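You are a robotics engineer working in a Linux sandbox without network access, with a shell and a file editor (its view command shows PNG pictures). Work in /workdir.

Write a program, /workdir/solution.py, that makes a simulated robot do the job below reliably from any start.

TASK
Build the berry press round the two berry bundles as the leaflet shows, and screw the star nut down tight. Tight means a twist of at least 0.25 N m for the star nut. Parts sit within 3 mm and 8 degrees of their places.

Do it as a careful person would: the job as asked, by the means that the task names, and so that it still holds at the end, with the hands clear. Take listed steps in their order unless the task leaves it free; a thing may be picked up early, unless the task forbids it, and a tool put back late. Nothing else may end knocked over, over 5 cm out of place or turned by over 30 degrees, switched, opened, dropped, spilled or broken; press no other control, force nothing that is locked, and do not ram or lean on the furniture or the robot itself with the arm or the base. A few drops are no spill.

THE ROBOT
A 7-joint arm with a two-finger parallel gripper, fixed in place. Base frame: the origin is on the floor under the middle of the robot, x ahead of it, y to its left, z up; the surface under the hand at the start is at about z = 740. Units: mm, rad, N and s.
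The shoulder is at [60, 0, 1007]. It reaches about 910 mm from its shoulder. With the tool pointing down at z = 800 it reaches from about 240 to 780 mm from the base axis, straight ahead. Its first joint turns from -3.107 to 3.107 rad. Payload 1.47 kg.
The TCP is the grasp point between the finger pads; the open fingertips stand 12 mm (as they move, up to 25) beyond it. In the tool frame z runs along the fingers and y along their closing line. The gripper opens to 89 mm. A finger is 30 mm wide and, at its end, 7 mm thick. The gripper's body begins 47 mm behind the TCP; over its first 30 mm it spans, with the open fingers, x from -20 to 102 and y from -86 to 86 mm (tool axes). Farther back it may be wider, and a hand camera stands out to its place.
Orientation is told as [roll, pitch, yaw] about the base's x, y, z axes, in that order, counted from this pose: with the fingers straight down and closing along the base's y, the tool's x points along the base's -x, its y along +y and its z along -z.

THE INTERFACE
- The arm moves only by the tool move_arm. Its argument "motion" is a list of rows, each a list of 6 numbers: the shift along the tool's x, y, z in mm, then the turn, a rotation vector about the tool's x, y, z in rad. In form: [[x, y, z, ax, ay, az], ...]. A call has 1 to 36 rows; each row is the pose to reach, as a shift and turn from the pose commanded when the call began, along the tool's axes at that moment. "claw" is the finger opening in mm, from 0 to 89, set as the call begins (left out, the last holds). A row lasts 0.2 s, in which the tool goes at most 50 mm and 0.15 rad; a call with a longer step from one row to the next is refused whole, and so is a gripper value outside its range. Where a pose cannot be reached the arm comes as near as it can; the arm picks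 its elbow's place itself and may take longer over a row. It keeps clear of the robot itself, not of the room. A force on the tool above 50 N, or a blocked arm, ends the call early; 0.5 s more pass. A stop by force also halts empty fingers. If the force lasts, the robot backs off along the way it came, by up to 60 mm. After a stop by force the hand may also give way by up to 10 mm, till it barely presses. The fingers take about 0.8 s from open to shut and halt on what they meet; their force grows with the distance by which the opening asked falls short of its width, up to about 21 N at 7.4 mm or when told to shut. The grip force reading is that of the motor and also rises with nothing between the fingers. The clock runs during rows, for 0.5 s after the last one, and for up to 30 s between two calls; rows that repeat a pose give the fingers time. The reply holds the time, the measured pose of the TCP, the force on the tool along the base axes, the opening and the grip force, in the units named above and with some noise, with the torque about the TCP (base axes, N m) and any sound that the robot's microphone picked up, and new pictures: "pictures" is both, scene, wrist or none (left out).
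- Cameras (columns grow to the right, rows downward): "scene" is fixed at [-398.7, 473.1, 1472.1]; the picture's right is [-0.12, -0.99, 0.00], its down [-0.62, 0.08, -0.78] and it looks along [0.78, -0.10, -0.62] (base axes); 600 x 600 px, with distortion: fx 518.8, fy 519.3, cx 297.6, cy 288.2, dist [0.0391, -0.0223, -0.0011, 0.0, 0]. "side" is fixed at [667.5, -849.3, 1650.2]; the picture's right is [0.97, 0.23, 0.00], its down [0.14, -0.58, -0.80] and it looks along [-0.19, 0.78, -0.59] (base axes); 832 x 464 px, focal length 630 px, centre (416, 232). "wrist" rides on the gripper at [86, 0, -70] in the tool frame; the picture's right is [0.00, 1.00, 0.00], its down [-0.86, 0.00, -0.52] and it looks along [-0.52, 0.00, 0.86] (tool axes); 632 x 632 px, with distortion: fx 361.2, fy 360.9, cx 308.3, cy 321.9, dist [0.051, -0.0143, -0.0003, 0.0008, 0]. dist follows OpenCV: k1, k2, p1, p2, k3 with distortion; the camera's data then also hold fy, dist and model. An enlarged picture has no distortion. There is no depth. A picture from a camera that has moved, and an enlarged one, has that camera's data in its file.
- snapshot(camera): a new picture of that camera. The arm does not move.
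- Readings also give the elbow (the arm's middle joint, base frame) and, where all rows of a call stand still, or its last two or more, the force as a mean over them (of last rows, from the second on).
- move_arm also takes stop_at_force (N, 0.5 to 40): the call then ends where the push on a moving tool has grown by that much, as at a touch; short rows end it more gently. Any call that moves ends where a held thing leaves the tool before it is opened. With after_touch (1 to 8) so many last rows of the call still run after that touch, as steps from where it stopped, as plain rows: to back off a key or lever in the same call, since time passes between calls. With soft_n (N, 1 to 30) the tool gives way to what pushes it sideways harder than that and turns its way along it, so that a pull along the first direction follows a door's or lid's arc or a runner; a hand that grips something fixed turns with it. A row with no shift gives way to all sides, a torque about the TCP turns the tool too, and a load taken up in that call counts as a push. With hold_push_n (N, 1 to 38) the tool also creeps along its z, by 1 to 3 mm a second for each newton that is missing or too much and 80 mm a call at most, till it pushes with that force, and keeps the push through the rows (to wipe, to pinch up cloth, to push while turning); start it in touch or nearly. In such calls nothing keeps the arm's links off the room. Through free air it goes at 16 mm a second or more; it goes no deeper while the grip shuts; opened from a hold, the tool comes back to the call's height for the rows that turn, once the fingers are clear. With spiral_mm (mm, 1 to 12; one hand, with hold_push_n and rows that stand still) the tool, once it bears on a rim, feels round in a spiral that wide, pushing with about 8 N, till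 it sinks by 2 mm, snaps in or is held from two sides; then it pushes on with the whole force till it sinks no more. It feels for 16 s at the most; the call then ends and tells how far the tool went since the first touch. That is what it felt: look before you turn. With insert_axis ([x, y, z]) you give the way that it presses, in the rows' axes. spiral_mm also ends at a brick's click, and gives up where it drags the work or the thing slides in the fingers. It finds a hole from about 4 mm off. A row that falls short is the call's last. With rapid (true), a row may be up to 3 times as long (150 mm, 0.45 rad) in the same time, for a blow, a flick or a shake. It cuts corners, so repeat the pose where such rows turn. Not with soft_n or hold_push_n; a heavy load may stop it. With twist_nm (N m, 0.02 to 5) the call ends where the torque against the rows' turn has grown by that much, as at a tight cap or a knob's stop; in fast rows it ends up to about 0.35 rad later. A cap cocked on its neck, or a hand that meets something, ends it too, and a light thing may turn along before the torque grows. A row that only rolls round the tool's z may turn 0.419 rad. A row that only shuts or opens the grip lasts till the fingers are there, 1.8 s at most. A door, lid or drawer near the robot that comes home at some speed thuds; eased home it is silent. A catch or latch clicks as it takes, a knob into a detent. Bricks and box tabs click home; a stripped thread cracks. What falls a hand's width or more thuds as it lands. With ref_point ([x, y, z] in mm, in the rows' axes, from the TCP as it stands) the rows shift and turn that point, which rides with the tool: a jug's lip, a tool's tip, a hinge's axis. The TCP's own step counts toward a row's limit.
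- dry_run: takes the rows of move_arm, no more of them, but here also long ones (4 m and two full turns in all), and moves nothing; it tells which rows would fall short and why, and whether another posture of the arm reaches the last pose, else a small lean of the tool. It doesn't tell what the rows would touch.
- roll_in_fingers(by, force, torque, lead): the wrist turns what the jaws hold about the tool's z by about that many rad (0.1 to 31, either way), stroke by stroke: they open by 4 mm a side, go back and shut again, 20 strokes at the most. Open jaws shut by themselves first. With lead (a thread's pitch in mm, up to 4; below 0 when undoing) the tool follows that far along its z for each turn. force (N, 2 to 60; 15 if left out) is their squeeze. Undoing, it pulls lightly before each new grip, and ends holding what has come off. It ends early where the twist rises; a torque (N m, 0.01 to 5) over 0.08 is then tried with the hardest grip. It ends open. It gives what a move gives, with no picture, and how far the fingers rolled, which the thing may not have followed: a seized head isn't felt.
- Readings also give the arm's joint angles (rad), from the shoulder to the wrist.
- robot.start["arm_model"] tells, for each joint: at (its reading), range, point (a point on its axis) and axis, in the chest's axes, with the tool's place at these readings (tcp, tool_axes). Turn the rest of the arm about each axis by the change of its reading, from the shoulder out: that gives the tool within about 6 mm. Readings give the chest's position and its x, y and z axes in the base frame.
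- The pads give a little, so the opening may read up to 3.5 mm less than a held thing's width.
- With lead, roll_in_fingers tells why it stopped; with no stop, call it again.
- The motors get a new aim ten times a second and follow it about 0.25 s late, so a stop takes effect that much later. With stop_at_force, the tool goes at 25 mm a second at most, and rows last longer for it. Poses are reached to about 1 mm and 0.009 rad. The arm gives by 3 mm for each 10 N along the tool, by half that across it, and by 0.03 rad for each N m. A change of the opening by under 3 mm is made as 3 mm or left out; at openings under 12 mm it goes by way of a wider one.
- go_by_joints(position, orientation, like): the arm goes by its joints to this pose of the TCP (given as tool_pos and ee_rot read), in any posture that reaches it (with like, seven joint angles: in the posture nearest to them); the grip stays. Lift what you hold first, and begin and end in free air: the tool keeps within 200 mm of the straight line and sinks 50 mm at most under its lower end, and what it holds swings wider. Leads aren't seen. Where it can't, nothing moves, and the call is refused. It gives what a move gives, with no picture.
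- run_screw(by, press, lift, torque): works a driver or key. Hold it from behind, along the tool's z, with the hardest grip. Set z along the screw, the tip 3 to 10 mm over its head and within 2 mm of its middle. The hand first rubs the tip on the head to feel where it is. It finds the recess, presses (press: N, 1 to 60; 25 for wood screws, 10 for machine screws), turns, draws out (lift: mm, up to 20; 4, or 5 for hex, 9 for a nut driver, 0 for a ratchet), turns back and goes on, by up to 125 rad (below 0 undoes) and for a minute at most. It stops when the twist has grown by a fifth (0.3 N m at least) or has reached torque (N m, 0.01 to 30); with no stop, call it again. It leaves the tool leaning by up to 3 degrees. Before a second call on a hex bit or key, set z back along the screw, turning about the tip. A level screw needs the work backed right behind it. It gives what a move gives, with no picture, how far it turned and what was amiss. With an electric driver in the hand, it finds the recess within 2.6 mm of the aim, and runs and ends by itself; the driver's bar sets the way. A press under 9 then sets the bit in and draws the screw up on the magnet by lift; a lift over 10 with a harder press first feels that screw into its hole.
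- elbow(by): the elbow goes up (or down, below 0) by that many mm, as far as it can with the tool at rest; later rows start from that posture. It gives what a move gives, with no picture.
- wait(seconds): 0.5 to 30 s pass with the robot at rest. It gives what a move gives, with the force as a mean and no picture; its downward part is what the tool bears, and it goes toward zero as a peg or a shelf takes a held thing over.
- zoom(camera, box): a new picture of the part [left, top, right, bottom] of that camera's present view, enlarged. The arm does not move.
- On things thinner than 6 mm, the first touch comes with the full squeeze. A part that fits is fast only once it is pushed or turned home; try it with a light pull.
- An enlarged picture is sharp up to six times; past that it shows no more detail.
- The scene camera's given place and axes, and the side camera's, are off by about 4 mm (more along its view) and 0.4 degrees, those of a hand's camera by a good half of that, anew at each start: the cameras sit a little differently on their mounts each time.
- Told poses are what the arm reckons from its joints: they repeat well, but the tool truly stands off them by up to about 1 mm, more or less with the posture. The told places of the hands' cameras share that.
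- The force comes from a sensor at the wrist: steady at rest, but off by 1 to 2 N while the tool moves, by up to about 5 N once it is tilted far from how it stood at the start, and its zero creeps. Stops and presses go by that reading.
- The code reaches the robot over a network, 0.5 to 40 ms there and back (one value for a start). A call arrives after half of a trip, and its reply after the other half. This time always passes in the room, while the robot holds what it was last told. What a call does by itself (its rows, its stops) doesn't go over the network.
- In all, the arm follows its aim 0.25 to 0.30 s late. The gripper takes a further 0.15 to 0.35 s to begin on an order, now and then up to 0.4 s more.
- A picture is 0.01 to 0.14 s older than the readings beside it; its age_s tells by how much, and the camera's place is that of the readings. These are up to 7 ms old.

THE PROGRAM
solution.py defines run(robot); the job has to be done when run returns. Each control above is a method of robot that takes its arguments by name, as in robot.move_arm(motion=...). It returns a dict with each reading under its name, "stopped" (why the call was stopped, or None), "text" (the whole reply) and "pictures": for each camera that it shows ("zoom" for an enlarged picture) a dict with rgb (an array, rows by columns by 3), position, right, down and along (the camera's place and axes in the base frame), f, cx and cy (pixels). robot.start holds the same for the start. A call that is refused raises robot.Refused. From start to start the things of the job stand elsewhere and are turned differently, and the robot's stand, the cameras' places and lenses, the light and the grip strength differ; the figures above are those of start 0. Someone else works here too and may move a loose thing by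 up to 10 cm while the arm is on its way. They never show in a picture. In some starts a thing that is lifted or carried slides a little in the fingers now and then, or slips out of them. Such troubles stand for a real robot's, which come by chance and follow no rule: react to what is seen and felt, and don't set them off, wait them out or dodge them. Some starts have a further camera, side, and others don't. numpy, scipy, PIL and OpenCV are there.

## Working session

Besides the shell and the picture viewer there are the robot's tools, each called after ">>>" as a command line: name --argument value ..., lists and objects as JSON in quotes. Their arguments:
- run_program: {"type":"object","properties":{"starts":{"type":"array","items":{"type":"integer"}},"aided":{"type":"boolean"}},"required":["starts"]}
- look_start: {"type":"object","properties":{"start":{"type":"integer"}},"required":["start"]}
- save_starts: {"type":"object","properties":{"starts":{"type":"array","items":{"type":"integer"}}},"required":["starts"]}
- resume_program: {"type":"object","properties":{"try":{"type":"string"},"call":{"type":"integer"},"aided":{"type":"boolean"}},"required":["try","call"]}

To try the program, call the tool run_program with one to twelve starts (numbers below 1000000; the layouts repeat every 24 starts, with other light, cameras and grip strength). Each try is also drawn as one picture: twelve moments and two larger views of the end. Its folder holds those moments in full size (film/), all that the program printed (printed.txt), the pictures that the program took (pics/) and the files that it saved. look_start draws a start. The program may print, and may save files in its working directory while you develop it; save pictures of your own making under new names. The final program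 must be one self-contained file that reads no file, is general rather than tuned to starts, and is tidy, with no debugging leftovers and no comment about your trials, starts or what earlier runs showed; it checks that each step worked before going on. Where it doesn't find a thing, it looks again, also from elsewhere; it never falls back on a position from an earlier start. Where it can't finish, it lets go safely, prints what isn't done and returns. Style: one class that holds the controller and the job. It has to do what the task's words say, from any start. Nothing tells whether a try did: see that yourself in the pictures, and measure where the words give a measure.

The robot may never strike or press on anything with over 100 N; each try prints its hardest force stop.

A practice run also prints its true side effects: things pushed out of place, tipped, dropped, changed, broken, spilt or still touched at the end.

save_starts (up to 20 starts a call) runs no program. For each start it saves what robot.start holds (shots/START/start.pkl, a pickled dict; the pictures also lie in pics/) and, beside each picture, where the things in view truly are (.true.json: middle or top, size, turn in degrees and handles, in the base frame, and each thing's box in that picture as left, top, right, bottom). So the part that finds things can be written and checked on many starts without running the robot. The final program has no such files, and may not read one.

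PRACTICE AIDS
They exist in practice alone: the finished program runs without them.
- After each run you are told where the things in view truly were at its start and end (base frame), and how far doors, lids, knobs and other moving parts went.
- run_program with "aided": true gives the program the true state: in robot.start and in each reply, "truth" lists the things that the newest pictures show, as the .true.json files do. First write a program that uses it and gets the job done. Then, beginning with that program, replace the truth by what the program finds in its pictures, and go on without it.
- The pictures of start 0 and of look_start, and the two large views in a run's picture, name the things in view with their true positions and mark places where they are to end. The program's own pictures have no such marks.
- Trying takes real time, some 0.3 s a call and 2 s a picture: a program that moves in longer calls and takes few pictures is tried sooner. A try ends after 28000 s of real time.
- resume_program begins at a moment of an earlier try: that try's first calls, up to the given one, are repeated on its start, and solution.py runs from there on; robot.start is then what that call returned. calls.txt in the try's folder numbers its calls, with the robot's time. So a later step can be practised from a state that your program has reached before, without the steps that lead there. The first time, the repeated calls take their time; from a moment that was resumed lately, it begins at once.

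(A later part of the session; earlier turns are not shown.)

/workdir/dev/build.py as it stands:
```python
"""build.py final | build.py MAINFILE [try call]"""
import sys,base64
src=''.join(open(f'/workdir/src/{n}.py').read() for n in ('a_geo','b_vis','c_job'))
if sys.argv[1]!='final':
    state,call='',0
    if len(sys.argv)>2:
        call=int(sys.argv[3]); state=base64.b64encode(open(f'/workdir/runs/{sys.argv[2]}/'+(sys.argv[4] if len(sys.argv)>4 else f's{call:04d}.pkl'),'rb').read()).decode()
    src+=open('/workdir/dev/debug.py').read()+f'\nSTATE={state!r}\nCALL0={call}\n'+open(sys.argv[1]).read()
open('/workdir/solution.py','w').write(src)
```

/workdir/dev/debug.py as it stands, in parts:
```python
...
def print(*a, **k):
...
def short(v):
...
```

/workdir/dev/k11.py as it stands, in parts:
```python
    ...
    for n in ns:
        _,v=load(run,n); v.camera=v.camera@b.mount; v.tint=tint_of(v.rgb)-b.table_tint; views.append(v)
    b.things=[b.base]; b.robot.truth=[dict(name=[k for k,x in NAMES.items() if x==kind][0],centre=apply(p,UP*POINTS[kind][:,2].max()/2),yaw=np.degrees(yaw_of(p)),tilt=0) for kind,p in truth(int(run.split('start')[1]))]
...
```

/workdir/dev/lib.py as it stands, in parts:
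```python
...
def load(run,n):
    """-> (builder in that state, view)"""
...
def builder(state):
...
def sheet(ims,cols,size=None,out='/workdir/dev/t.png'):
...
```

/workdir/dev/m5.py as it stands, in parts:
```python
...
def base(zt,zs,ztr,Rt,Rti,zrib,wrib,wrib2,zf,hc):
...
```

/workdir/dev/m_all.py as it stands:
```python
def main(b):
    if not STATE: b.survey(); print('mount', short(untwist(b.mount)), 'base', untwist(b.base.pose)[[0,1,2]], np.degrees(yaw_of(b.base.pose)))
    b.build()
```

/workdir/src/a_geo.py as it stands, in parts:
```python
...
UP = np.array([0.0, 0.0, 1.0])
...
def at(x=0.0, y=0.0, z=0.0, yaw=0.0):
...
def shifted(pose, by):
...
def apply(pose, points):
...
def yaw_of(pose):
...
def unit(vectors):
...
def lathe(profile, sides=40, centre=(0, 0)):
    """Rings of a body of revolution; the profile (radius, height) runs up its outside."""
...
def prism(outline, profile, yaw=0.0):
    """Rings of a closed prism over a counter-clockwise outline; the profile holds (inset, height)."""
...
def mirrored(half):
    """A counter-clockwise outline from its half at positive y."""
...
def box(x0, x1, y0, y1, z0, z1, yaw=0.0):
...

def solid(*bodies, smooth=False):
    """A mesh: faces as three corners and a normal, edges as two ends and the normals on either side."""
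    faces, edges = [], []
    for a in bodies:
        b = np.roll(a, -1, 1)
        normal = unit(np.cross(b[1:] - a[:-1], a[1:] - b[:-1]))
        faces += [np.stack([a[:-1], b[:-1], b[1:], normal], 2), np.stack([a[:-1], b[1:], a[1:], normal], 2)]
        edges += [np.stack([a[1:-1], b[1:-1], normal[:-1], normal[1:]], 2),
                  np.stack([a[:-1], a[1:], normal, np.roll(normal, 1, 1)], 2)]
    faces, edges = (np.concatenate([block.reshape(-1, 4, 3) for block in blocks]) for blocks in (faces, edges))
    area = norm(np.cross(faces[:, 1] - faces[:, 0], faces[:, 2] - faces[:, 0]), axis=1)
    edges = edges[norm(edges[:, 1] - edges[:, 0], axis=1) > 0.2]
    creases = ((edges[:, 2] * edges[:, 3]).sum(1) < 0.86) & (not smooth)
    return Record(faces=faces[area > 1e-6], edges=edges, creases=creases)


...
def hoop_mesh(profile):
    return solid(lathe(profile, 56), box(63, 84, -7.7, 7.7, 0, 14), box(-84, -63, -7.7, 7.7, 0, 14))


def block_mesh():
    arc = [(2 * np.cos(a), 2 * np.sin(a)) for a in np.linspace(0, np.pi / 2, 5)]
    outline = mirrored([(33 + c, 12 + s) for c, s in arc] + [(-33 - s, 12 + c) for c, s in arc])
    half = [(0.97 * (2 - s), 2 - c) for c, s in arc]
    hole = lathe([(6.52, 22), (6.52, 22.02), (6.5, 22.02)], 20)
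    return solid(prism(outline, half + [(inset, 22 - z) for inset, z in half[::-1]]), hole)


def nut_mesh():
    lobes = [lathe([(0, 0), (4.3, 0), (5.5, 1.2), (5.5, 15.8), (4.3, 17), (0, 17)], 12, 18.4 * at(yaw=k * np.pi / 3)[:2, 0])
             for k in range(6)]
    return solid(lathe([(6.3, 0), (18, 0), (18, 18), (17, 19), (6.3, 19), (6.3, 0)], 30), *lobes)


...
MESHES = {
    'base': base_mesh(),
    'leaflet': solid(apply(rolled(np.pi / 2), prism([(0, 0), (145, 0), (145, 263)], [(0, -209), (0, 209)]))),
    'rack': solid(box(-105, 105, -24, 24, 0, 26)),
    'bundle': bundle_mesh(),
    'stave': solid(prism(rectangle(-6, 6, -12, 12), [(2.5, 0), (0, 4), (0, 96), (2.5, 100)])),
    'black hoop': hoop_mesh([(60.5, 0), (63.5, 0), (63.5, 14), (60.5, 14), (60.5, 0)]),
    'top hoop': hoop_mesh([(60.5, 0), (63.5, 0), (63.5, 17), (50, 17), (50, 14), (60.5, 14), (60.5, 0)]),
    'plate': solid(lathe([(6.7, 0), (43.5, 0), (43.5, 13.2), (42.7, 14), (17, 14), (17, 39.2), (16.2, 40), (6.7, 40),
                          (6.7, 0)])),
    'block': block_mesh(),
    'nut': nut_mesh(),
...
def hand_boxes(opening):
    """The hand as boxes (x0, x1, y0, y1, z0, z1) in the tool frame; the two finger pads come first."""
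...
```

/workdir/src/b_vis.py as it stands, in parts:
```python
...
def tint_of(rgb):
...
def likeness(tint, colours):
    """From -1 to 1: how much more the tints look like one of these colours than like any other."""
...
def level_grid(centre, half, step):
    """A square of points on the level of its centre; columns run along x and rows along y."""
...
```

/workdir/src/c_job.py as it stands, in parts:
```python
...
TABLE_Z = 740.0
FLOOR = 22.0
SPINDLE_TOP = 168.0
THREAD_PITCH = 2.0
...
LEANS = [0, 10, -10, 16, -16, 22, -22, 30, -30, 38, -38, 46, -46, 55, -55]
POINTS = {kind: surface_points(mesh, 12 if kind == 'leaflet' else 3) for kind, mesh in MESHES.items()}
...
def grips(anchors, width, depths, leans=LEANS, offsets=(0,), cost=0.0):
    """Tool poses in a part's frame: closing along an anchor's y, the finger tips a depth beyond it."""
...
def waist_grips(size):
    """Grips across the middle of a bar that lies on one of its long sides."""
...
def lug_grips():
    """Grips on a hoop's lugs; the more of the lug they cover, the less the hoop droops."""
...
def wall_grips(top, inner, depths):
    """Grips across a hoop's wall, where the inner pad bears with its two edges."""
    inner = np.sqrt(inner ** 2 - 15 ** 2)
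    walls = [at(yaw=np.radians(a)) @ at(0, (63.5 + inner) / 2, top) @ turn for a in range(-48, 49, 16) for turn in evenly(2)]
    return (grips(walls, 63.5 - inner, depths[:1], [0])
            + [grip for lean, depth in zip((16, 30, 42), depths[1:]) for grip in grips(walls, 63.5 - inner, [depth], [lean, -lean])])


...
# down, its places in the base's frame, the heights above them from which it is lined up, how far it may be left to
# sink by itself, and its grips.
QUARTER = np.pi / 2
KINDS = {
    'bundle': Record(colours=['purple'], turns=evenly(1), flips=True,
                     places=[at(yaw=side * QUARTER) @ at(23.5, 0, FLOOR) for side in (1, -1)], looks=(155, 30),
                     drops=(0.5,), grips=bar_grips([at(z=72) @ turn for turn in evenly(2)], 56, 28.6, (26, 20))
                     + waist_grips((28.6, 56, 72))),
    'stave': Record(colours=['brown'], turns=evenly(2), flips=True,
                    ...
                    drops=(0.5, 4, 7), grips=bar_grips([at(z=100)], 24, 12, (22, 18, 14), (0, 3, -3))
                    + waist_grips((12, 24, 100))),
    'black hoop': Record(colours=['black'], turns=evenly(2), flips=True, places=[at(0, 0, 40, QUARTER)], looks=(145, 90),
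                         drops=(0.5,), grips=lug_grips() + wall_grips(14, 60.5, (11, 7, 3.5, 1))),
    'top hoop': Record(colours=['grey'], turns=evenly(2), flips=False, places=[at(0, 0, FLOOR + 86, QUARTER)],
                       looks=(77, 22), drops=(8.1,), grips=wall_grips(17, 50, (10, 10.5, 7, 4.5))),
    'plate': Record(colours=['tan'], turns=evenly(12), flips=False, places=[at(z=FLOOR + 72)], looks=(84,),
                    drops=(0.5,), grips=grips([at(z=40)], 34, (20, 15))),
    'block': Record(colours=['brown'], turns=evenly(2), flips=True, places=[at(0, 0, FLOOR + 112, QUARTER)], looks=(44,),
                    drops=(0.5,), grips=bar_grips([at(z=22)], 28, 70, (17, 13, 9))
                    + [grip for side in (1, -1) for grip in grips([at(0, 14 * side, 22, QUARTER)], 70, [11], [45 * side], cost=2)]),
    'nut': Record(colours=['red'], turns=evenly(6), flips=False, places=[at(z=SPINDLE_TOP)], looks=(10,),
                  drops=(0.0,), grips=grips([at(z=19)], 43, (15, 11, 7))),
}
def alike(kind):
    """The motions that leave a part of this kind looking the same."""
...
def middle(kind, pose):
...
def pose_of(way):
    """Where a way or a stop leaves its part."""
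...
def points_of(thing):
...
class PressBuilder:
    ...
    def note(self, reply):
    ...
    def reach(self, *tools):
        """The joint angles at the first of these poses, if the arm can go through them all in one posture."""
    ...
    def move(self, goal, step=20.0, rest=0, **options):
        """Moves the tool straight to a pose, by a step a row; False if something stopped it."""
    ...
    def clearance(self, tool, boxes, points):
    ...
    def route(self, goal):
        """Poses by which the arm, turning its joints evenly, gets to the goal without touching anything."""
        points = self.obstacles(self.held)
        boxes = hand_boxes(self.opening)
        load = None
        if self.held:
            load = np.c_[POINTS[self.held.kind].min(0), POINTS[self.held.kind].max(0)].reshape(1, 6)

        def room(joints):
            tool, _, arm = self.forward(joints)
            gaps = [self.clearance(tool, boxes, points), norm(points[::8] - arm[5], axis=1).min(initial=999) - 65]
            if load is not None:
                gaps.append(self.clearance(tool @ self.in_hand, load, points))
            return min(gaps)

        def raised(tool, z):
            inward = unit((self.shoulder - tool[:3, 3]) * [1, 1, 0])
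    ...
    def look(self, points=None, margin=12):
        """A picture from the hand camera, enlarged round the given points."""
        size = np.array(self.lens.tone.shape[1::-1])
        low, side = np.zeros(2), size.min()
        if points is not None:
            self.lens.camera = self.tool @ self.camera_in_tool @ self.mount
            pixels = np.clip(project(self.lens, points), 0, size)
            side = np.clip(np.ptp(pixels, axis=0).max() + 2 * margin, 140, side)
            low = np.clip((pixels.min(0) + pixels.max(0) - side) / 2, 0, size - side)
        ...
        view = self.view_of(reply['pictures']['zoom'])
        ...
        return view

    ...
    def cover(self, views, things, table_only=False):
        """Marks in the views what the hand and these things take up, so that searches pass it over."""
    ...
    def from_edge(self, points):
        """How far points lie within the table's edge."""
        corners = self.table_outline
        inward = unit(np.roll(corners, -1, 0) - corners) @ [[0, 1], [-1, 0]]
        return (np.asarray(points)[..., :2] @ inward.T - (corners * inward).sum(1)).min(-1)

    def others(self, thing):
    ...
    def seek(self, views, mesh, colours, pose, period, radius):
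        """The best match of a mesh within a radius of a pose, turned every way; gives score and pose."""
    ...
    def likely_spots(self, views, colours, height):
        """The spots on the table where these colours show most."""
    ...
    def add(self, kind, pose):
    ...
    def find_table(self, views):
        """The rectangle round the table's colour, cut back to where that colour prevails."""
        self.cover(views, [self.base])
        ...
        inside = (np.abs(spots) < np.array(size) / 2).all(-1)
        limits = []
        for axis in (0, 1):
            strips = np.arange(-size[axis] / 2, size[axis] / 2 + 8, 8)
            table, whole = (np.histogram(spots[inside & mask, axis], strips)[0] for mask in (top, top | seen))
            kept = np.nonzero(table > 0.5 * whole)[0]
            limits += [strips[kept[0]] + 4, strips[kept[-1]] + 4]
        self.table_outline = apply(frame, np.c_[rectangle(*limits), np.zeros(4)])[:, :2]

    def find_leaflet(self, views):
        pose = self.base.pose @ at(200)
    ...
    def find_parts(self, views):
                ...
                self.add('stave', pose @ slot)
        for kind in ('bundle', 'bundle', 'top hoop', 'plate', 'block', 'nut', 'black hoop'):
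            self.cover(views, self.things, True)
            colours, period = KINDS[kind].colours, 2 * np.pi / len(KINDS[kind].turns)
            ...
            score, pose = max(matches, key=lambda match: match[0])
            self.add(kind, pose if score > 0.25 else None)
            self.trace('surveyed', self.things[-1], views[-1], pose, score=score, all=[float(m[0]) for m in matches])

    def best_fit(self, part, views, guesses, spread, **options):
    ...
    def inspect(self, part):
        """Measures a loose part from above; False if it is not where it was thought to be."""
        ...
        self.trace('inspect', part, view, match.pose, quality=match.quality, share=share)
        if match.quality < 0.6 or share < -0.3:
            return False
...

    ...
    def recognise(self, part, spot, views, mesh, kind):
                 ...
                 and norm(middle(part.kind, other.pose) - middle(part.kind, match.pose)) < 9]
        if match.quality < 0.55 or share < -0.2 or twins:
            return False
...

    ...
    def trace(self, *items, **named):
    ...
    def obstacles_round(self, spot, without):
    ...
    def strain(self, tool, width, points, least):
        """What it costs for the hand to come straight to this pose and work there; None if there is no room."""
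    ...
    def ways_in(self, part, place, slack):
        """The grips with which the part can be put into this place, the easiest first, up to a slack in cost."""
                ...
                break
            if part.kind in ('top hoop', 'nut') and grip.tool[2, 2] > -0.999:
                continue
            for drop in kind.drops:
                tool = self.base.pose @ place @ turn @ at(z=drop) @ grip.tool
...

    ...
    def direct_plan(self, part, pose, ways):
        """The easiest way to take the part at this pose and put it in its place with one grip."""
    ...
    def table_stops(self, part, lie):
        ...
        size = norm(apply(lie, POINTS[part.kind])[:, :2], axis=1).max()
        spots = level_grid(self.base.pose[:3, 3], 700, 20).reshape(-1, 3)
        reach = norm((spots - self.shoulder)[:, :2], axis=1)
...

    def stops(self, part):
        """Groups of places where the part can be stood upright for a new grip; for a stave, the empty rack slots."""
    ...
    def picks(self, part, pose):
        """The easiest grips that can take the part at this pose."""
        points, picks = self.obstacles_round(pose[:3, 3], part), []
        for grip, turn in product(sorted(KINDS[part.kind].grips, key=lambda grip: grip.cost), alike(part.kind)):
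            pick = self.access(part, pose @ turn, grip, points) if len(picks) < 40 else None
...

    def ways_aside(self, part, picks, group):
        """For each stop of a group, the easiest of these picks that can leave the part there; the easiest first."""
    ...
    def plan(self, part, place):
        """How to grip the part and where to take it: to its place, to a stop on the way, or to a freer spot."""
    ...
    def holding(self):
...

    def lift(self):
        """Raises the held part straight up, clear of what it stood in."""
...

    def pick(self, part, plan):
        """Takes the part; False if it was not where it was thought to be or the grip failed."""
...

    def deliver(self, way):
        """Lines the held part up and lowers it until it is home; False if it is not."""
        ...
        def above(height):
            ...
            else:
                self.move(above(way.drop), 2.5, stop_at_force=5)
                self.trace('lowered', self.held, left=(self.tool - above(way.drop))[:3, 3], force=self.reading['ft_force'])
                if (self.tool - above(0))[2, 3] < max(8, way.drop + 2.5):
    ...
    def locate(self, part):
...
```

```bash
cd /workdir && python - <<'EOF'
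exec(open('/workdir/dev/lib.py').read())
b,v=load('016_start8',345); b.reading={'joint angles':np.zeros(7)}
p=[t for t in b.things if t.kind=='nut'][0]; print(short(p.pose),short(b.base.pose), short(inv(b.base.pose)@p.pose))
for t in b.things:
    if t.kind=='rack': print(short(inv(b.base.pose)@t.pose))
ways=b.ways_in(p,KINDS['nut'].places[0],3.5); print(len(ways),[short([w.grip.tool,w.cost,w.joints[6]]) for w in ways])
picks=b.picks(p,p.pose); print(len(picks),[short([k.grip.tool,k.cost]) for k in picks[:4]])
print([short(g[0].place) for g in b.stops(p)])
for g in b.stops(p)[:3]:
    pl=b.ways_aside(p,picks,g); print(len(pl),[b.direct_plan(p,pose_of(x.way),ways) is not None for x in pl])
pts=b.obstacles_round(p.pose[:3,3],p)
for g in KINDS['nut'].grips:
    if g.tool[2,2]<-.999: print([round(b.clearance(p.pose@t@g.tool,hand_boxes(53),pts),1) for t in alike('nut')],[b.reach(p.pose@t@g.tool,p.pose@t@g.tool@at(z=-65)) is not None for t in alike('nut')])
EOF
cp runs/016_start8/o0345.jpg dev/t.jpg
```

```text
<409 211 740 y42 t0> <516 304 740 y45 t0> <-142 10 0 y-3 t0>
<-167 -268 0 y90 t0>
<-136 269 0 y86 t0>
15 ['[<0 0 28 y180 t0> 0.24 -2.29]', '[<0 0 28 y180 t0> 0.58 -1.25]', '[<0 0 32 y180 t0> 0.90 -2.29]', '[<0 0 28 y180 t0> 0.93 -0.20]', '[<0 0 32 y180 t0> 1.25 -1.25]', '[<0 0 28 y180 t0> 1.28 0.85]', '[<0 0 36 y180 t0> 1.57 -2.29]', '[<0 0 32 y180 t0> 1.60 -0.20]', '[<0 0 28 y180 t0> 1.63 1.89]', '[<0 0 36 y180 t0> 1.92 -1.25]', '[<0 0 32 y180 t0> 1.95 0.85]', '[<0 0 36 y180 t0> 2.27 -0.20]', '[<0 0 32 y180 t0> 2.30 1.89]', '[<0 0 36 y180 t0> 2.62 0.85]', '[<0 0 36 y180 t0> 2.96 1.89]']
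0 []
['<376 464 740 y0 t0>', '<656 144 740 y0 t0>', '<696 204 740 y0 t0>', '<696 84 740 y0 t0>', '<336 524 740 y0 t0>', '<436 124 740 y0 t0>', '<416 524 740 y0 t0>', '<276 564 740 y0 t0>']
0 []
0 []
0 []
[np.float64(5.5), np.float64(0.0), np.float64(1.0), np.float64(0.0), np.float64(0.0), np.float64(1.0)] [False, True, True, True, True, True]
[np.float64(9.5), np.float64(0.0), np.float64(1.0), np.float64(0.0), np.float64(0.0), np.float64(1.0)] [False, True, True, True, True, True]
[np.float64(13.5), np.float64(0.0), np.float64(1.0), np.float64(0.0), np.float64(0.0), np.float64(1.0)] [False, True, True, True, True, True]
```

View /workdir/dev/t.jpg

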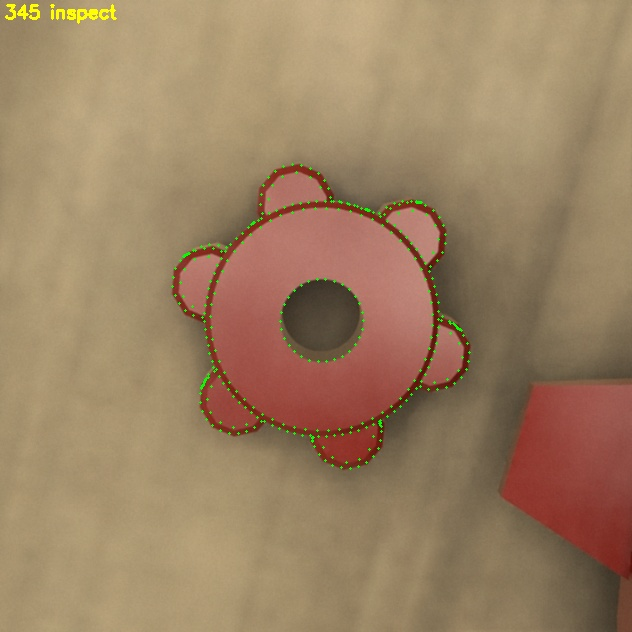

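```bash
cd /workdir && cp -r src dev/src_016 && python - <<'EOF'
def sub(s,a,b):
    assert s.count(a)==1,(s.count(a),a)
    return s.replace(a,b)
p='src/a_geo.py'; s=open(p).read()
i=s.index('def block_mesh():'); j=s.index('def nut_mesh():'); s=s[:i]+s[j:]
s=sub(s,'''def solid(*bodies, smooth=False):''','''def rounded_box(length, width, height, x=0.0):
    """A box that stands on the origin, or at x, with its edges rounded by 2 mm."""
    arc = [(2 * np.cos(a) - 2, 2 * np.sin(a) - 2) for a in np.linspace(0, np.pi / 2, 5)]
    outline = mirrored([(x + length / 2 + c, width / 2 + s) for c, s in arc]
                       + [(x - length / 2 - s, width / 2 + c) for c, s in arc])
    half = [(-0.97 * s, -c) for c, s in arc]
    return prism(outline, half + [(inset, height - z) for inset, z in half[::-1]])


def solid(*bodies, smooth=False):''')
s=sub(s,"box(63, 84, -7.7, 7.7, 0, 14), box(-84, -63, -7.7, 7.7, 0, 14))","rounded_box(22, 16, 14, 73), rounded_box(22, 16, 14, -73))")
s=sub(s,"'block': block_mesh(),","'block': solid(rounded_box(70, 28, 22), lathe([(6.52, 22), (6.52, 22.02), (6.5, 22.02)], 20)),")
s=sub(s,"(63.5, 0), (63.5, 17), (50, 17)","(63.5, 0), (63.5, 16), (62.5, 17), (50, 17)")
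open(p,'w').write(s)

p='src/c_job.py'; s=open(p).read()
# grips only for moving aside
s=sub(s,'''    return (grips(walls, 63.5 - inner, depths[:1], [0])
            + [grip for lean, depth in zip((16, 30, 42), depths[1:]) for grip in grips(walls, 63.5 - inner, [depth], [lean, -lean])])
''','''    return [grip for lean, depth in depths.items() for grip in grips(walls, 63.5 - inner, [depth], {lean, -lean})]
''')
s=sub(s,'''"""Grips across a hoop's wall, where the inner pad bears with its two edges."""''','''"""Grips across a hoop's wall, where the inner pad bears with its two edges; each lean has its depth."""''')
s=sub(s,'''# sink by itself, and its grips.''','''# sink by itself, its grips, and spare grips that serve only to take it to a freer spot.''')
s=sub(s,'''                     + waist_grips((28.6, 56, 72))),''','''                     + waist_grips((28.6, 56, 72)), spare=[]),''')
s=sub(s,'''                    + waist_grips((12, 24, 100))),''','''                    + waist_grips((12, 24, 100)), spare=[]),''')
s=sub(s,'''grips=lug_grips() + wall_grips(14, 60.5, (11, 7, 3.5, 1))),''','''grips=lug_grips(), spare=wall_grips(14, 60.5, {0: 11, 16: 7, 30: 3.5, 42: 1})),''')
s=sub(s,'''grips=wall_grips(17, 50, (10, 10.5, 7, 4.5))),''','''grips=wall_grips(17, 50, {0: 10}),
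                       spare=wall_grips(17, 50, {16: 10.5, 30: 7, 42: 4.5})),''')
s=sub(s,'''grips=grips([at(z=40)], 34, (20, 15))),''','''grips=grips([at(z=40)], 34, (20, 15)), spare=[]),''')
s=sub(s,'''[45 * side], cost=2)]),''','''[45 * side], cost=2)],
                    spare=[]),''')
s=sub(s,'''grips=grips([at(z=19)], 43, (15, 11, 7))),''','''grips=grips([at(z=19)], 43, (15, 11, 7), [0]),
                  spare=grips([at(z=19)], 43, (15, 11, 7), LEANS[1:]) + grips([at(0, 0, 19, np.pi / 6)], 47.8, (15, 11, 7), cost=1.5)),''')
s=sub(s,'''            if part.kind in ('top hoop', 'nut') and grip.tool[2, 2] > -0.999:
                continue
''','')
s=sub(s,'''        points, picks = self.obstacles_round(pose[:3, 3], part), []
        for grip, turn in product(sorted(KINDS[part.kind].grips, key=lambda grip: grip.cost), alike(part.kind)):''','''        kind, points, picks = KINDS[part.kind], self.obstacles_round(pose[:3, 3], part), []
        for grip, turn in product(sorted(kind.grips + kind.spare, key=lambda grip: grip.cost), alike(part.kind)):''')
s=sub(s,"spots = level_grid(self.base.pose[:3, 3], 700, 20).reshape(-1, 3)","spots = level_grid([*self.base.pose[:2, 3], TABLE_Z], 700, 20).reshape(-1, 3)")
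# settle before pictures
s=sub(s,'''        """A picture from the hand camera, enlarged round the given points."""
''','''        """A picture from the hand camera, once the arm has come to rest, enlarged round the given points."""
        self.note(self.robot.wait(seconds=0.5))
''')
# load as points
s=sub(s,'''        boxes = hand_boxes(self.opening)
        load = None
        if self.held:
            load = np.c_[POINTS[self.held.kind].min(0), POINTS[self.held.kind].max(0)].reshape(1, 6)
''','''        boxes, tree = hand_boxes(self.opening), cKDTree(points)
''')
s=sub(s,'''            if load is not None:
                gaps.append(self.clearance(tool @ self.in_hand, load, points))
''','''            if self.held:
                load = apply(tool @ self.in_hand, POINTS[self.held.kind])
                gaps += [tree.query(load, distance_upper_bound=20)[0].min(), load[:, 2].min() - TABLE_Z]
''')
# lift
i=s.index('    def lift(self):'); j=s.index('    def pick(self')
s=s[:i]+'''    def draw_clear(self):
        """Slides the held part out from under the base's tray, if it reaches under it."""
        points, tray, obstacles = points_of(self.held), points_of(self.base), self.obstacles(self.held)
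        tray, around = cKDTree(tray[tray[:, 2] > TABLE_Z + 12, :2]), cKDTree(obstacles)
        low = points[points[:, 2] < TABLE_Z + 17]
        outward = np.arctan2(*(self.held.pose - self.base.pose)[1::-1, 3])
        shifts = [apply(at(yaw=outward + turn), [length, 0, 1]) for length in range(0, 60, 5) for turn in (0, 0.5, -0.5, 1, -1)]
        shifts = [shift for shift in shifts if tray.query((low + shift)[:, :2])[0].min(initial=9) > 4]
        if not shifts or not shifts[0][:2].any():
            return True

        def room(shift):
            hand = self.clearance(shifted(self.tool, shift + 3 * UP), hand_boxes(self.opening), obstacles)
            return min(around.query(points + shift)[0].min(), hand, 4)

        return self.move(shifted(self.tool, max(shifts, key=room)), 4, stop_at_force=8)

    def lift(self):
        """Raises the held part straight up, clear of what it stood in or beside."""
        if not self.draw_clear():
            return False
        points, obstacles = apply(self.tool @ self.in_hand, POINTS[self.held.kind]), self.obstacles(self.held)
        beside = obstacles[cKDTree(points[:, :2]).query(obstacles[:, :2])[0] < 15]
        rise = max(30, beside[:, 2].max(initial=0) - points[:, 2].min() + 12)
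        rise = next((rise for rise in np.arange(rise, 30, -20) if self.reach(shifted(self.tool, UP * rise)) is not None), 30)
        return self.move(shifted(self.tool, UP * rise), 6)

'''+s[j:]
# spiral
s=sub(s,'''                self.move(above(way.drop), 2.5, stop_at_force=5)
''','''                self.lower(above(way.drop))
''')
s=sub(s,'''    def deliver(self, way):''','''    def lower(self, tool):
        """Lowers the held part to this pose; if it lands on the spindle's tip, it feels round for it with its hole."""
        if self.move(tool, 2.5, stop_at_force=5) or self.held.kind not in ('plate', 'block') or not self.holding():
            return
        if abs((inv(self.base.pose) @ self.tool @ self.in_hand)[2, 3] - SPINDLE_TOP) < 8:
            reply = self.robot.move_arm(motion=[[0.0] * 6] * 3, hold_push_n=4, spiral_mm=4, insert_axis=(-self.tool[2, :3]).tolist())
            self.note(reply)
            self.trace('note', self.held, left=(self.tool - tool)[:3, 3], force=self.reading['ft_force'], text=reply['text'][:400])
            self.move(shifted(self.tool, UP * (tool - self.tool)[2, 3]), 2.5, stop_at_force=5)

    def deliver(self, way):''')
# table
s=sub(s,'''        limits = []
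        for axis in (0, 1):
            strips = np.arange(-size[axis] / 2, size[axis] / 2 + 8, 8)
            table, whole = (np.histogram(spots[inside & mask, axis], strips)[0] for mask in (top, top | seen))
            kept = np.nonzero(table > 0.5 * whole)[0]
            limits += [strips[kept[0]] + 4, strips[kept[-1]] + 4]
''','''        limits = []
        for axis in (0, 1):
            strips = np.arange(-size[axis] / 2, size[axis] / 2 + 8, 8)
            table, whole = (np.histogram(spots[inside & mask, axis], strips)[0] for mask in (top, top | seen))
            stretch = np.cumsum(table < 0.2 * whole)
            home = stretch[np.searchsorted(strips, (inv(frame) @ self.base.pose)[axis, 3])]
            kept = np.nonzero((table > 0.5 * whole) & (stretch == home))[0]
            limits += [strips[kept[0]] + 4, strips[kept[-1]] + 4]
''')
s=sub(s,'''"""The rectangle round the table's colour, cut back to where that colour prevails."""''','''"""The rectangle round the table's colour, cut back to where that colour prevails without a gap."""''')
s=sub(s,"if match.quality < 0.55 or share < -0.2 or twins:","if match.quality < 0.55 or share < -0.2 or twins or self.from_edge(middle(part.kind, match.pose)) < 0:")
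s=sub(s,"if match.quality < 0.6 or share < -0.3:","if match.quality < (0.45 if share > 0.6 else 0.6) or share < -0.3:")
open(p,'w').write(s)
EOF
cat > dev/k20.py <<'EOF'
# table outlines
exec(open('/workdir/dev/lib.py').read())
for d in sorted(glob.glob('/workdir/runs/01[456]_*')):
    run=d.split('/')[-1]
    ns=sorted(int(f[-8:-4]) for f in glob.glob(f'{d}/v*.pkl'))[:3]
    b=builder(f'{run}/'+sorted(glob.glob(f'{d}/s0*.pkl'))[0].split('/')[-1]); old=b.table_outline
    views=[]
    for n in ns:
        _,v=load(run,n); v.tint=tint_of(v.rgb)-b.table_tint; views.append(v)
    b.things=[b.base]; b.find_table(views)
    f=at(yaw=round(yaw_of(b.base.pose)/(np.pi/4))*np.pi/4)
    def ext(o): q=apply(inv(f),np.c_[o,np.zeros(4)]); return np.r_[q[:,0].min(),q[:,0].max(),q[:,1].min(),q[:,1].max()].round()
    print(run,ext(old),ext(b.table_outline))
EOF
python dev/k20.py
```

```text
014_start0 [ 331. 1171. -702.  594.] [ 325. 1222. -705.  611.]
014_start1 [ 382. 1214. -743.  553.] [ 379. 1073. -748.  559.]
014_start10 [ 324. 1156. -858.  455.] [ 328. 1153. -855.  454.]
014_start11 [ 334. 1174. -947.  349.] [ 329. 1198. -952.  348.]
014_start2 [ 327. 1032. -808.  501.] [ 329. 1025. -804.  500.]
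014_start3 [ 334. 1222. -796.  500.] [ 329. 1229. -799.  500.]
014_start4 [ 332. 1160. -702.  605.] [ 333. 1029. -700.  604.]
014_start5 [ 388. 1050. -893.  398.] [ 384. 1045. -891.  399.]
014_start6 [ 330. 1146. -841.  447.] [ 330. 1018. -846.  450.]
014_start7 [ 334. 1214. -750.  554.] [ 333. 1213. -750.  554.]
014_start8 [ 332. 1028. -801.  500.] [ 330. 1026. -796.  500.]
014_start9 [ 337. 1217. -849.  455.] [ 329. 1030. -853.  454.]
015_start1 [ 378. 1225. -749.  559.] [ 379. 1073. -748.  559.]
015_start4 [ 338. 1167. -701.  598.] [ 334. 1203. -704.  600.]
016_start11 [ 328. 1194. -962.  353.] [ 334. 1158. -949.  347.]
016_start12 [ 381. 1045. -847.  449.] [ 380. 1044. -847.  449.]
016_start13 [ 376. 1218. -754.  548.] [ 379. 1225. -749.  551.]
016_start14 [ 279. 1229. -807.  499.] [ 280. 1059. -804.  499.]
016_start15 [ 383. 1063. -690.  598.] [ 384. 1064. -692.  596.]
016_start16 [ 329. 1230. -800.  499.] [ 328. 1226. -104.  499.]
016_start2 [ 335. 1027. -806.  500.] [ 329. 1025. -804.  500.]
016_start3 [ 334. 1229. -799.  502.] [ 333. 1221. -798.  498.]
016_start6 [ 330. 1138. -846.  450.] [ 330. 1018. -843.  445.]
016_start7 [ 334. 1222. -751.  553.] [ 333. 1213. -750.  554.]
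016_start8 [ 327. 1036. -800.  499.] [ 332. 1029. -806.  495.]
016_start9 [ 332. 1212. -849.  455.] [ 336. 1030. -850.  456.]
```

```bash
cd /workdir && python - <<'EOF'
def sub(s,a,b):
    assert s.count(a)==1,(s.count(a),a)
    return s.replace(a,b)
p='src/c_job.py'; s=open(p).read()
s=sub(s,'''            stretch = np.cumsum(table < 0.2 * whole)
            home = stretch[np.searchsorted(strips, (inv(frame) @ self.base.pose)[axis, 3])]
            kept = np.nonzero((table > 0.5 * whole) & (stretch == home))[0]
''','''            kept = np.nonzero(table > 0.5 * whole)[0]
''')
s=sub(s," prevails without a gap."," prevails.")
s=sub(s,'''        """How far points lie within the table's edge."""
        corners = self.table_outline
        inward = unit(np.roll(corners, -1, 0) - corners) @ [[0, 1], [-1, 0]]
        return (np.asarray(points)[..., :2] @ inward.T - (corners * inward).sum(1)).min(-1)
''','''        """How far points lie within the table's edge and the arm's reach."""
        corners, points = self.table_outline, np.asarray(points)[..., :2]
        inward = unit(np.roll(corners, -1, 0) - corners) @ [[0, 1], [-1, 0]]
        return np.minimum((points @ inward.T - (corners * inward).sum(1)).min(-1), REACH - norm(points - self.shoulder[:2], axis=-1))
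''')
s=sub(s,"FLOOR = 22.0\n","REACH = 910.0\nFLOOR = 22.0\n")
open(p,'w').write(s)
EOF
sed -i 's/; v.camera=v.camera@b.mount; v.tint/; v.camera=v.camera@b.mount; v.tint/' dev/k11.py
timeout 550 python dev/k11.py 016_start7 016_start13 016_start14 016_start12 016_start11 016_start2 016_start3 016_start6 016_start16 016_start15 | grep -v "^016" | awk '{print $4,$5,$6}' | sed 's/all=.*//' | paste - - - - - - - 
cat > dev/k21.py <<'EOF'
# replay hoop inspects with the present model
exec(open('/workdir/dev/lib.py').read())
import os; os.chdir('/tmp')
for d in sorted(glob.glob('/workdir/runs/016_*')):
    run=d.split('/')[-1]
    for kind in ('top hoop','black hoop'):
        l=[l for l in open(d+'/trace.txt') if f' inspect {kind}' in l]
        if not l: continue
        b,v=load(run,int(l[0].split()[0][1:])); p=[t for t in b.things if t.kind==kind][0]; b.look_at=lambda *a,**k:v
        print(run,l[0].split('quality=')[1][:4],end=' '); b.inspect(p)
EOF
python dev/k21.py | cut -c1-140
```

```text
bundle score=1.36 	bundle score=0.82 	top hoop score=1.96	plate score=1.88 	block score=0.85 	nut score=1.60 	black hoop score=0.55
bundle score=1.31 	bundle score=0.88 	top hoop score=1.57	plate score=1.78 	block score=1.58 	nut score=0.63 	black hoop score=-0.06
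bundle score=1.23 	bundle score=0.80 	top hoop score=1.93	plate score=1.45 	block score=1.56 	nut score=1.65 	black hoop score=0.86
bundle score=0.96 	bundle score=0.88 	top hoop score=1.53	plate score=1.76 	block score=0.89 	nut score=1.36 	black hoop score=0.78
bundle score=0.85 	bundle score=0.57 	top hoop score=1.58	plate score=1.86 	block score=1.69 	nut score=1.19 	black hoop score=1.16
bundle score=1.47 	bundle score=0.80 	top hoop score=1.58	plate score=1.85 	block score=1.19 	nut score=1.68 	black hoop score=1.25
bundle score=2.02 	bundle score=1.26 	top hoop score=1.60	plate score=1.91 	block score=0.85 	nut score=1.21 	black hoop score=0.98
bundle score=1.58 	bundle score=0.86 	top hoop score=1.94	plate score=1.86 	block score=1.64 	nut score=1.10 	black hoop score=1.30
bundle score=1.59 	bundle score=0.79 	top hoop score=1.64	plate score=1.49 	block score=1.68 	nut score=1.80 	black hoop score=1.09
bundle score=1.74 	bundle score=0.96 	top hoop score=1.82	plate score=1.83 	block score=1.38 	nut score=1.10 	black hoop score=0.85
016_start11 0.60 #355 t0 inspect top hoop quality=0.75 share=0.95 <732 92 740 y136 t0> | err [0.39 0.41 0.58] yaw -0 tilt 0/0
016_start11 0.84 #316 t0 inspect black hoop quality=0.84 share=0.96 <488 543 740 y53 t0> | err [0.77 0.41 -0.34] yaw 0 tilt 0/0
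016_start12 0.68 #277 t0 inspect top hoop quality=0.76 share=0.95 <834 154 740 y59 t0> | err [0.64 0.13 0.36] yaw -0 tilt 0/0
016_start12 0.85 #255 t0 inspect black hoop quality=0.88 share=0.84 <526 501 740 y60 t0> | err [-0.60 1.20 -0.17] yaw 1 tilt 0/0
016_start13 0.67 #315 t0 inspect top hoop quality=0.80 share=0.87 <696 256 740 y100 t0> | err [1.16 -1.21 0.80] yaw -1 tilt 0/0
016_start13 0.80 #292 t0 inspect black hoop quality=0.84 share=0.68 <234 681 740 y101 t0> | err [-1.89 0.39 0.37] yaw -0 tilt 0/0
016_start14 0.65 #275 t0 inspect top hoop quality=0.80 share=0.93 <653 178 740 y28 t0> | err [-1.01 0.04 0.34] yaw 0 tilt 0/0
016_start14 0.86 #250 t0 inspect black hoop quality=0.87 share=0.82 <350 471 740 y36 t0> | err [-0.06 0.07 -0.16] yaw -0 tilt 0/0
016_start15 0.65 #332 t0 inspect top hoop quality=0.72 share=0.93 <674 -201 739 y30 t0> | err [-0.26 0.02 -0.12] yaw 1 tilt 0/0
016_start15 0.85 #292 t0 inspect black hoop quality=0.87 share=0.87 <658 150 739 y4 t0> | err [0.40 -2.36 -0.76] yaw 0 tilt 0/0
016_start16 0.79 #282 t0 inspect black hoop quality=0.81 share=0.86 <378 445 739 y49 t0> | err [-0.57 -0.78 -0.72] yaw -0 tilt 0/0
016_start2 0.64 #278 t0 inspect top hoop quality=0.76 share=0.92 <737 212 740 y42 t0> | err [1.24 -1.53 0.91] yaw -1 tilt 0/0
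016_start2 0.77 #254 t0 inspect black hoop quality=0.81 share=0.81 <431 477 739 y35 t0> | err [0.09 -0.00 -0.68] yaw -0 tilt 0/0
016_start3 0.58 #277 t0 inspect top hoop quality=0.72 share=0.93 <707 200 740 y61 t0> | err [0.13 -0.02 0.20] yaw -1 tilt 0/0
016_start3 0.75 #252 t0 inspect black hoop quality=0.81 share=0.90 <358 503 739 y155 t0> | err [-0.09 -0.18 -0.61] yaw 0 tilt 0/0
016_start6 0.57 #312 t0 inspect top hoop quality=0.74 share=0.95 <688 193 740 y42 t0> | err [0.22 1.06 0.59] yaw -0 tilt 0/0
016_start6 0.79 #265 t0 inspect black hoop quality=0.78 share=0.89 <476 456 740 y124 t0> | err [-0.43 1.55 -0.14] yaw -1 tilt 0/0
016_start7 0.69 #360 t0 inspect top hoop quality=0.73 share=0.95 <639 251 740 y-7 t0> | err [0.34 0.29 0.79] yaw -0 tilt 0/0
016_start8 0.65 #278 t0 inspect top hoop quality=0.72 share=0.93 <730 194 739 y44 t0> | err [-0.47 -1.08 -0.87] yaw -1 tilt 0/0
016_start8 0.78 #253 t0 inspect black hoop quality=0.79 share=0.79 <428 425 738 y13 t0> | err [-0.45 -0.89 -1.66] yaw 0 tilt 0/0
016_start9 0.67 #295 t0 inspect top hoop quality=0.78 share=0.95 <744 110 740 y37 t0> | err [-0.23 -0.53 0.56] yaw 1 tilt 0/0
016_start9 0.80 #271 t0 inspect black hoop quality=0.82 share=0.89 <490 461 739 y38 t0> | err [-1.32 0.49 -0.99] yaw 0 tilt 0/0
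```

```bash
cd /workdir && cat > dev/k22.py <<'EOF'
exec(open('/workdir/dev/lib.py').read())
run='016_start13'
ns=sorted(int(f[-8:-4]) for f in glob.glob(f'/workdir/runs/{run}/v*.pkl'))[:3]
b=builder(f'{run}/'+sorted(glob.glob(f'/workdir/runs/{run}/s0*.pkl'))[0].split('/')[-1])
views=[]
for n in ns:
    _,v=load(run,n); v.camera=v.camera@b.mount; v.tint=tint_of(v.rgb)-b.table_tint; views.append(v)
b.cover(views,[t for t in b.things if t.kind!='black hoop'],True)
spots=b.likely_spots(views,['black'],15); print(spots)
for s in spots+[np.array([236,681,0])]:
    r=b.seek(views,MESHES['black hoop'],['black'],at(*s[:2],740),np.pi,90); print(r[0],short(r[1]))
ims=[]
for v in views:
    ims.append(np.ascontiguousarray(v.rgb[:,:,::-1]))
for v in views:
    e=likeness(v.tint,['black'])*v.open; ims.append(cv2.cvtColor(((e+1)*127).astype(np.uint8),cv2.COLOR_GRAY2BGR))
sheet(ims,3,500)
EOF
python dev/k22.py
```

```text
[array([256.15, 614.77, 755.  ]), array([236.15, 739.77, 755.  ]), array([181.15, 664.77, 755.  ]), array([316.15, 684.77, 755.  ])]
-0.068469234 <237 681 740 y102 t0>
-0.07236563 <236 681 740 y102 t0>
-0.062001795 <237 681 740 y102 t0>
-0.068008445 <237 682 740 y102 t0>
-0.07704931 <238 681 740 y102 t0>
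```

View /workdir/dev/t.png

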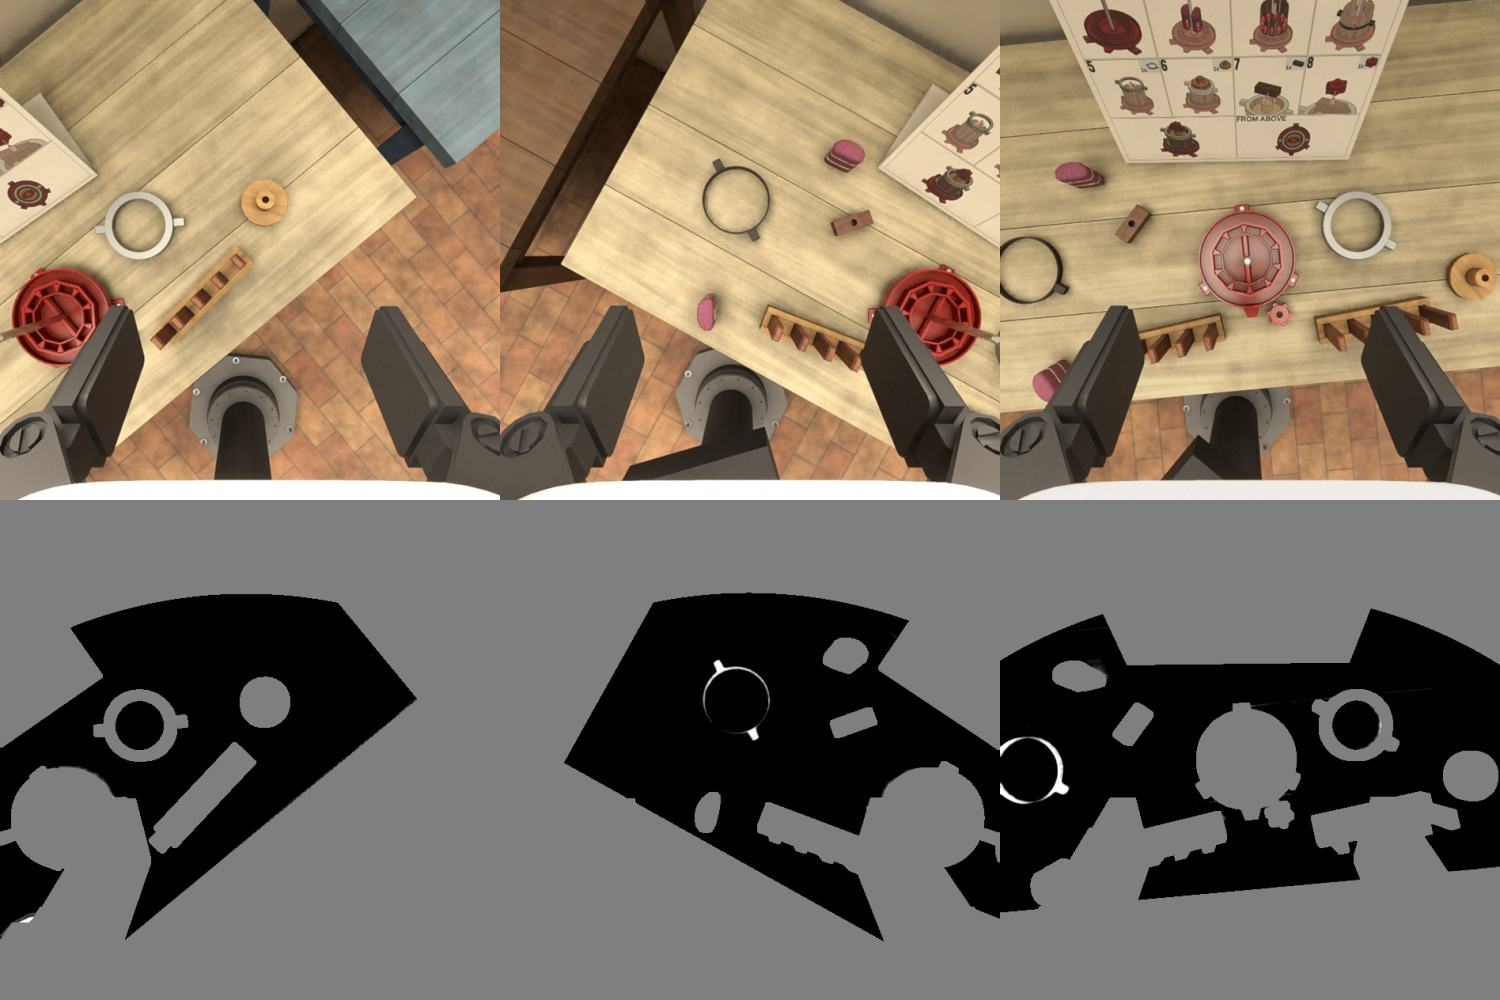

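```bash
cd /workdir && python - <<'EOF'
def sub(s,a,b):
    assert s.count(a)==1,(s.count(a),a)
    return s.replace(a,b)
p='src/c_job.py'; s=open(p).read()
s=sub(s,'''        for kind in ('bundle', 'bundle', 'top hoop', 'plate', 'block', 'nut', 'black hoop'):
''','''        doubtful = []
        for kind in ('bundle', 'bundle', 'top hoop', 'plate', 'block', 'nut', 'black hoop'):
''')
s=sub(s,'''            self.add(kind, pose if score > 0.25 else None)
            self.trace('surveyed', self.things[-1], views[-1], pose, score=score, all=[float(m[0]) for m in matches])
''','''            part = self.add(kind, pose)
            doubtful += [part] if score < 0.25 else []
            self.trace('surveyed', self.things[-1], views[-1], pose, score=score, all=[float(m[0]) for m in matches])
        for part in doubtful:
            self.locate(part)
''')
open(p,'w').write(s)
EOF
cat > dev/k23.py <<'EOF'
# Monte Carlo: plans for displaced parts
exec(open('/workdir/dev/lib.py').read())
rng=np.random.default_rng(int(sys.argv[1]))
runs={}
for d in sorted(glob.glob('/workdir/runs/01[4-9]_*')): runs[int(d.split('start')[1])%24]=d.split('/')[-1]
def show(p): return short(p and [p.way.grip.width,p.way.support and p.way.support.kind,p.cost])
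for rep in range(int(sys.argv[2])):
  for s,run in runs.items():
    b=builder(f'{run}/'+sorted(glob.glob(f'/workdir/runs/{run}/s0*.pkl'))[0].split('/')[-1]); b.reading={'joint angles':np.zeros(7)}
    b.things=[t for t in b.things if t.pose is not None]
    for kind,info in KINDS.items():
        for place in info.places:
            c=[x for x in b.things if x.kind==kind and x.place is None]
            if not c: continue
            part=min(c,key=lambda x:norm(x.pose[:3,3]-b.shoulder))
            if kind!='stave':
                tree=cKDTree(b.obstacles(part)[:,:2]); home=at(*part.pose[:2,3],740,yaw_of(part.pose))
                for _ in range(200):
                    a=rng.uniform(0,6.3); pose=shifted(home@at(yaw=rng.uniform(-.3,.3)),rng.uniform(40,100)*np.array([np.cos(a),np.sin(a),0]))
                    P=apply(pose,POINTS[kind])
                    if tree.query(P[:,:2])[0].min()>5 and tree.query(pose[:2,3])[0]>(60 if 'hoop' in kind else 0) and b.from_edge(P).min()>0: break
                else: pose=home
                part.pose=pose; t=time.time(); p=b.plan(part,place)
                print(s,kind,'NONE' if p is None else show(p),short(pose),round(norm(pose[:2,3]-b.shoulder[:2])),round(tree.query(apply(pose,POINTS[kind])[:,:2])[0].min()),round(time.time()-t),flush=True)
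            part.pose,part.place=b.base.pose@place,place
EOF
python dev/build.py dev/m_all.py && (OMP_NUM_THREADS=1 nohup nice python dev/k23.py 0 6 > dev/mc0.txt 2>&1 &) ; sleep 60; cat dev/mc0.txt | head -20
```

```text
(no output)
```

```bash
cd /workdir && sleep 20; cat dev/mc0.txt | head; ps aux | grep k23 | head -3; top -bn1 | head -12
```

```text
agent     4840  0.0  0.0   4320  2696 ?        S    12:16   0:00 grep k23
top - 12:16:34 up  6:11,  0 users,  load average: 0.93, 0.59, 0.40
Tasks: 81 total, 2 running, 79 sleep, 0 d-sleep, 0 stopped, 0 zombie
%Cpu(s):  0.0 us,  0.0 sy, 50.0 ni, 50.0 id,  0.0 wa,  0.0 hi,  0.0 si,  0.0 st 
MiB Mem :   3984.7 total,   3181.4 free,    415.2 used,    630.6 buff/cache     
MiB Swap:      0.0 total,      0.0 free,      0.0 used.   3569.5 avail Mem 

  PID USER      PR  NI    VIRT    RES    SHR S  %CPU  %MEM     TIME+ COMMAND
 4817 agent     30  10  435252 119284  51776 R  99.2   2.9   1:23.03 python3.13
    1 root      10 -10   65500  13392   9956 S   0.0   0.3   1:57.95 process_a+
    2 root      20   0       0      0      0 S   0.0   0.0   0:00.01 kthreadd
    3 root      20   0       0      0      0 S   0.0   0.0   0:00.00 pool_work+
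    4 root       0 -20       0      0      0 I   0.0   0.0   0:00.00 kworker/R+
```

```bash
cd /workdir && sleep 30; cat dev/mc0.txt | head; pkill -f k23.py; timeout -s INT 40 python -X faulthandler -c "
import sys,faulthandler; faulthandler.dump_traceback_later(15)
sys.argv=['x','0','1']; exec(open('dev/k23.py').read())" 2>&1 | head -20
```

```text
Timeout (0:00:15)!
Thread 0x00007f0e856a6780 (most recent call first):
  File "<string>", line 52 in apply
  File "<string>", line 708 in clearance
  File "<string>", line 1109 in strain
  File "<string>", line 1123 in ways_in
  File "<string>", line 1225 in plan
  File "<string>", line 23 in <module>
  File "<string>", line 3 in <module>
Traceback (most recent call last):
  File "<string>", line 3, in <module>
    sys.argv=['x','0','1']; exec(open('dev/k23.py').read())
                            ~~~~^^^^^^^^^^^^^^^^^^^^^^^^^^^
  File "<string>", line 23, in <module>
  File "<string>", line 1225, in plan
  File "<string>", line 1123, in ways_in
  File "<string>", line 1109, in strain
  File "<string>", line 708, in clearance
  File "<string>", line 576, in box_gap
KeyboardInterrupt
```

```bash
cd /workdir && timeout 200 python - <<'EOF'
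exec(open('/workdir/dev/lib.py').read())
print({k:len(v) for k,v in POINTS.items()},{k:len(v.grips) for k,v in KINDS.items()})
for run in ('014_start0','016_start2'):
    b=builder(f'{run}/'+sorted(glob.glob(f'/workdir/runs/{run}/s0*.pkl'))[0].split('/')[-1]); b.reading={'joint angles':np.zeros(7)}
    print([(t.kind,short(t.pose)) for t in b.things if t.kind!='stave'])
    p=[t for t in b.things if t.kind=='bundle'][0]
    pts=b.obstacles_round(b.base.pose[:3,3],p); print(len(pts))
    g=sorted(KINDS['bundle'].grips,key=lambda g:g.cost)[0]; tool=b.base.pose@KINDS['bundle'].places[0]@g.tool
    t=time.time(); print(b.strain(tool,g.width,pts,1),time.time()-t); t=time.time(); print(b.reach(tool),time.time()-t)
EOF
```

```text
{'base': 9923, 'leaflet': 2341, 'rack': 3790, 'bundle': 1708, 'stave': 838, 'black hoop': 2024, 'top hoop': 3064, 'plate': 2400, 'block': 950, 'nut': 1001} {'bundle': 192, 'stave': 342, 'black hoop': 10, 'top hoop': 14, 'plate': 30, 'block': 124, 'nut': 3}
[('base', '<446 375 740 y45 t0>'), ('leaflet', '<643 454 740 y44 t0>'), ('rack', '<550 129 740 y132 t0>'), ('rack', '<172 461 740 y120 t0>'), ('bundle', '<390 761 740 y168 t0>'), ('bundle', '<95 618 740 y-172 t0>'), ('top hoop', '<735 163 740 y-3 t0>'), ('plate', '<711 -74 740 y18 t0>'), ('block', '<373 250 740 y53 t0>'), ('nut', '<504 70 740 y7 t0>'), ('black hoop', '<413 558 740 y138 t0>')]
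35493
None 0.002783060073852539
[0.81 0.39 0.   1.94 0.   0.81 1.59] 0.0015187263488769531
[('base', '<517 304 740 y45 t0>'), ('leaflet', '<626 491 740 y41 t0>'), ('rack', '<592 38 740 y108 t0>'), ('rack', '<204 470 740 y127 t0>'), ('bundle', '<335 371 740 y57 t0>'), ('bundle', '<411 278 740 y180 t0>'), ('top hoop', '<737 213 740 y42 t0>'), ('plate', '<870 129 740 y7 t0>'), ('block', '<464 171 740 y93 t0>'), ('nut', '<643 331 740 y48 t0>'), ('black hoop', '<432 478 740 y33 t0>')]
37326
None 0.00262451171875
[0.63 0.41 0.   1.91 0.   0.82 1.41] 0.0013589859008789062
```

```bash
cd /workdir && (OMP_NUM_THREADS=1 nohup nice python -u dev/k23.py 0 6 > dev/mc0.txt 2>&1 &) ; sleep 25; cat dev/mc0.txt | head -20
```

```text
0 bundle [56 base 0.90] <68 585 740 y-180 t0> 585 28 1
0 bundle NONE <484 771 740 y179 t0> 880 104 4
0 black hoop [16 base 4.79] <450 543 740 y149 t0> 668 15 1
0 top hoop [15.80 base 6.27] <788 98 740 y-19 t0> 735 83 0
0 plate [34 base 0.13] <743 -10 740 y31 t0> 683 87 11
0 block [28 base 2.00] <356 205 740 y49 t0> 359 54 4
0 nut [43 base 1.01] <494 12 740 y8 t0> 435 73 0
```

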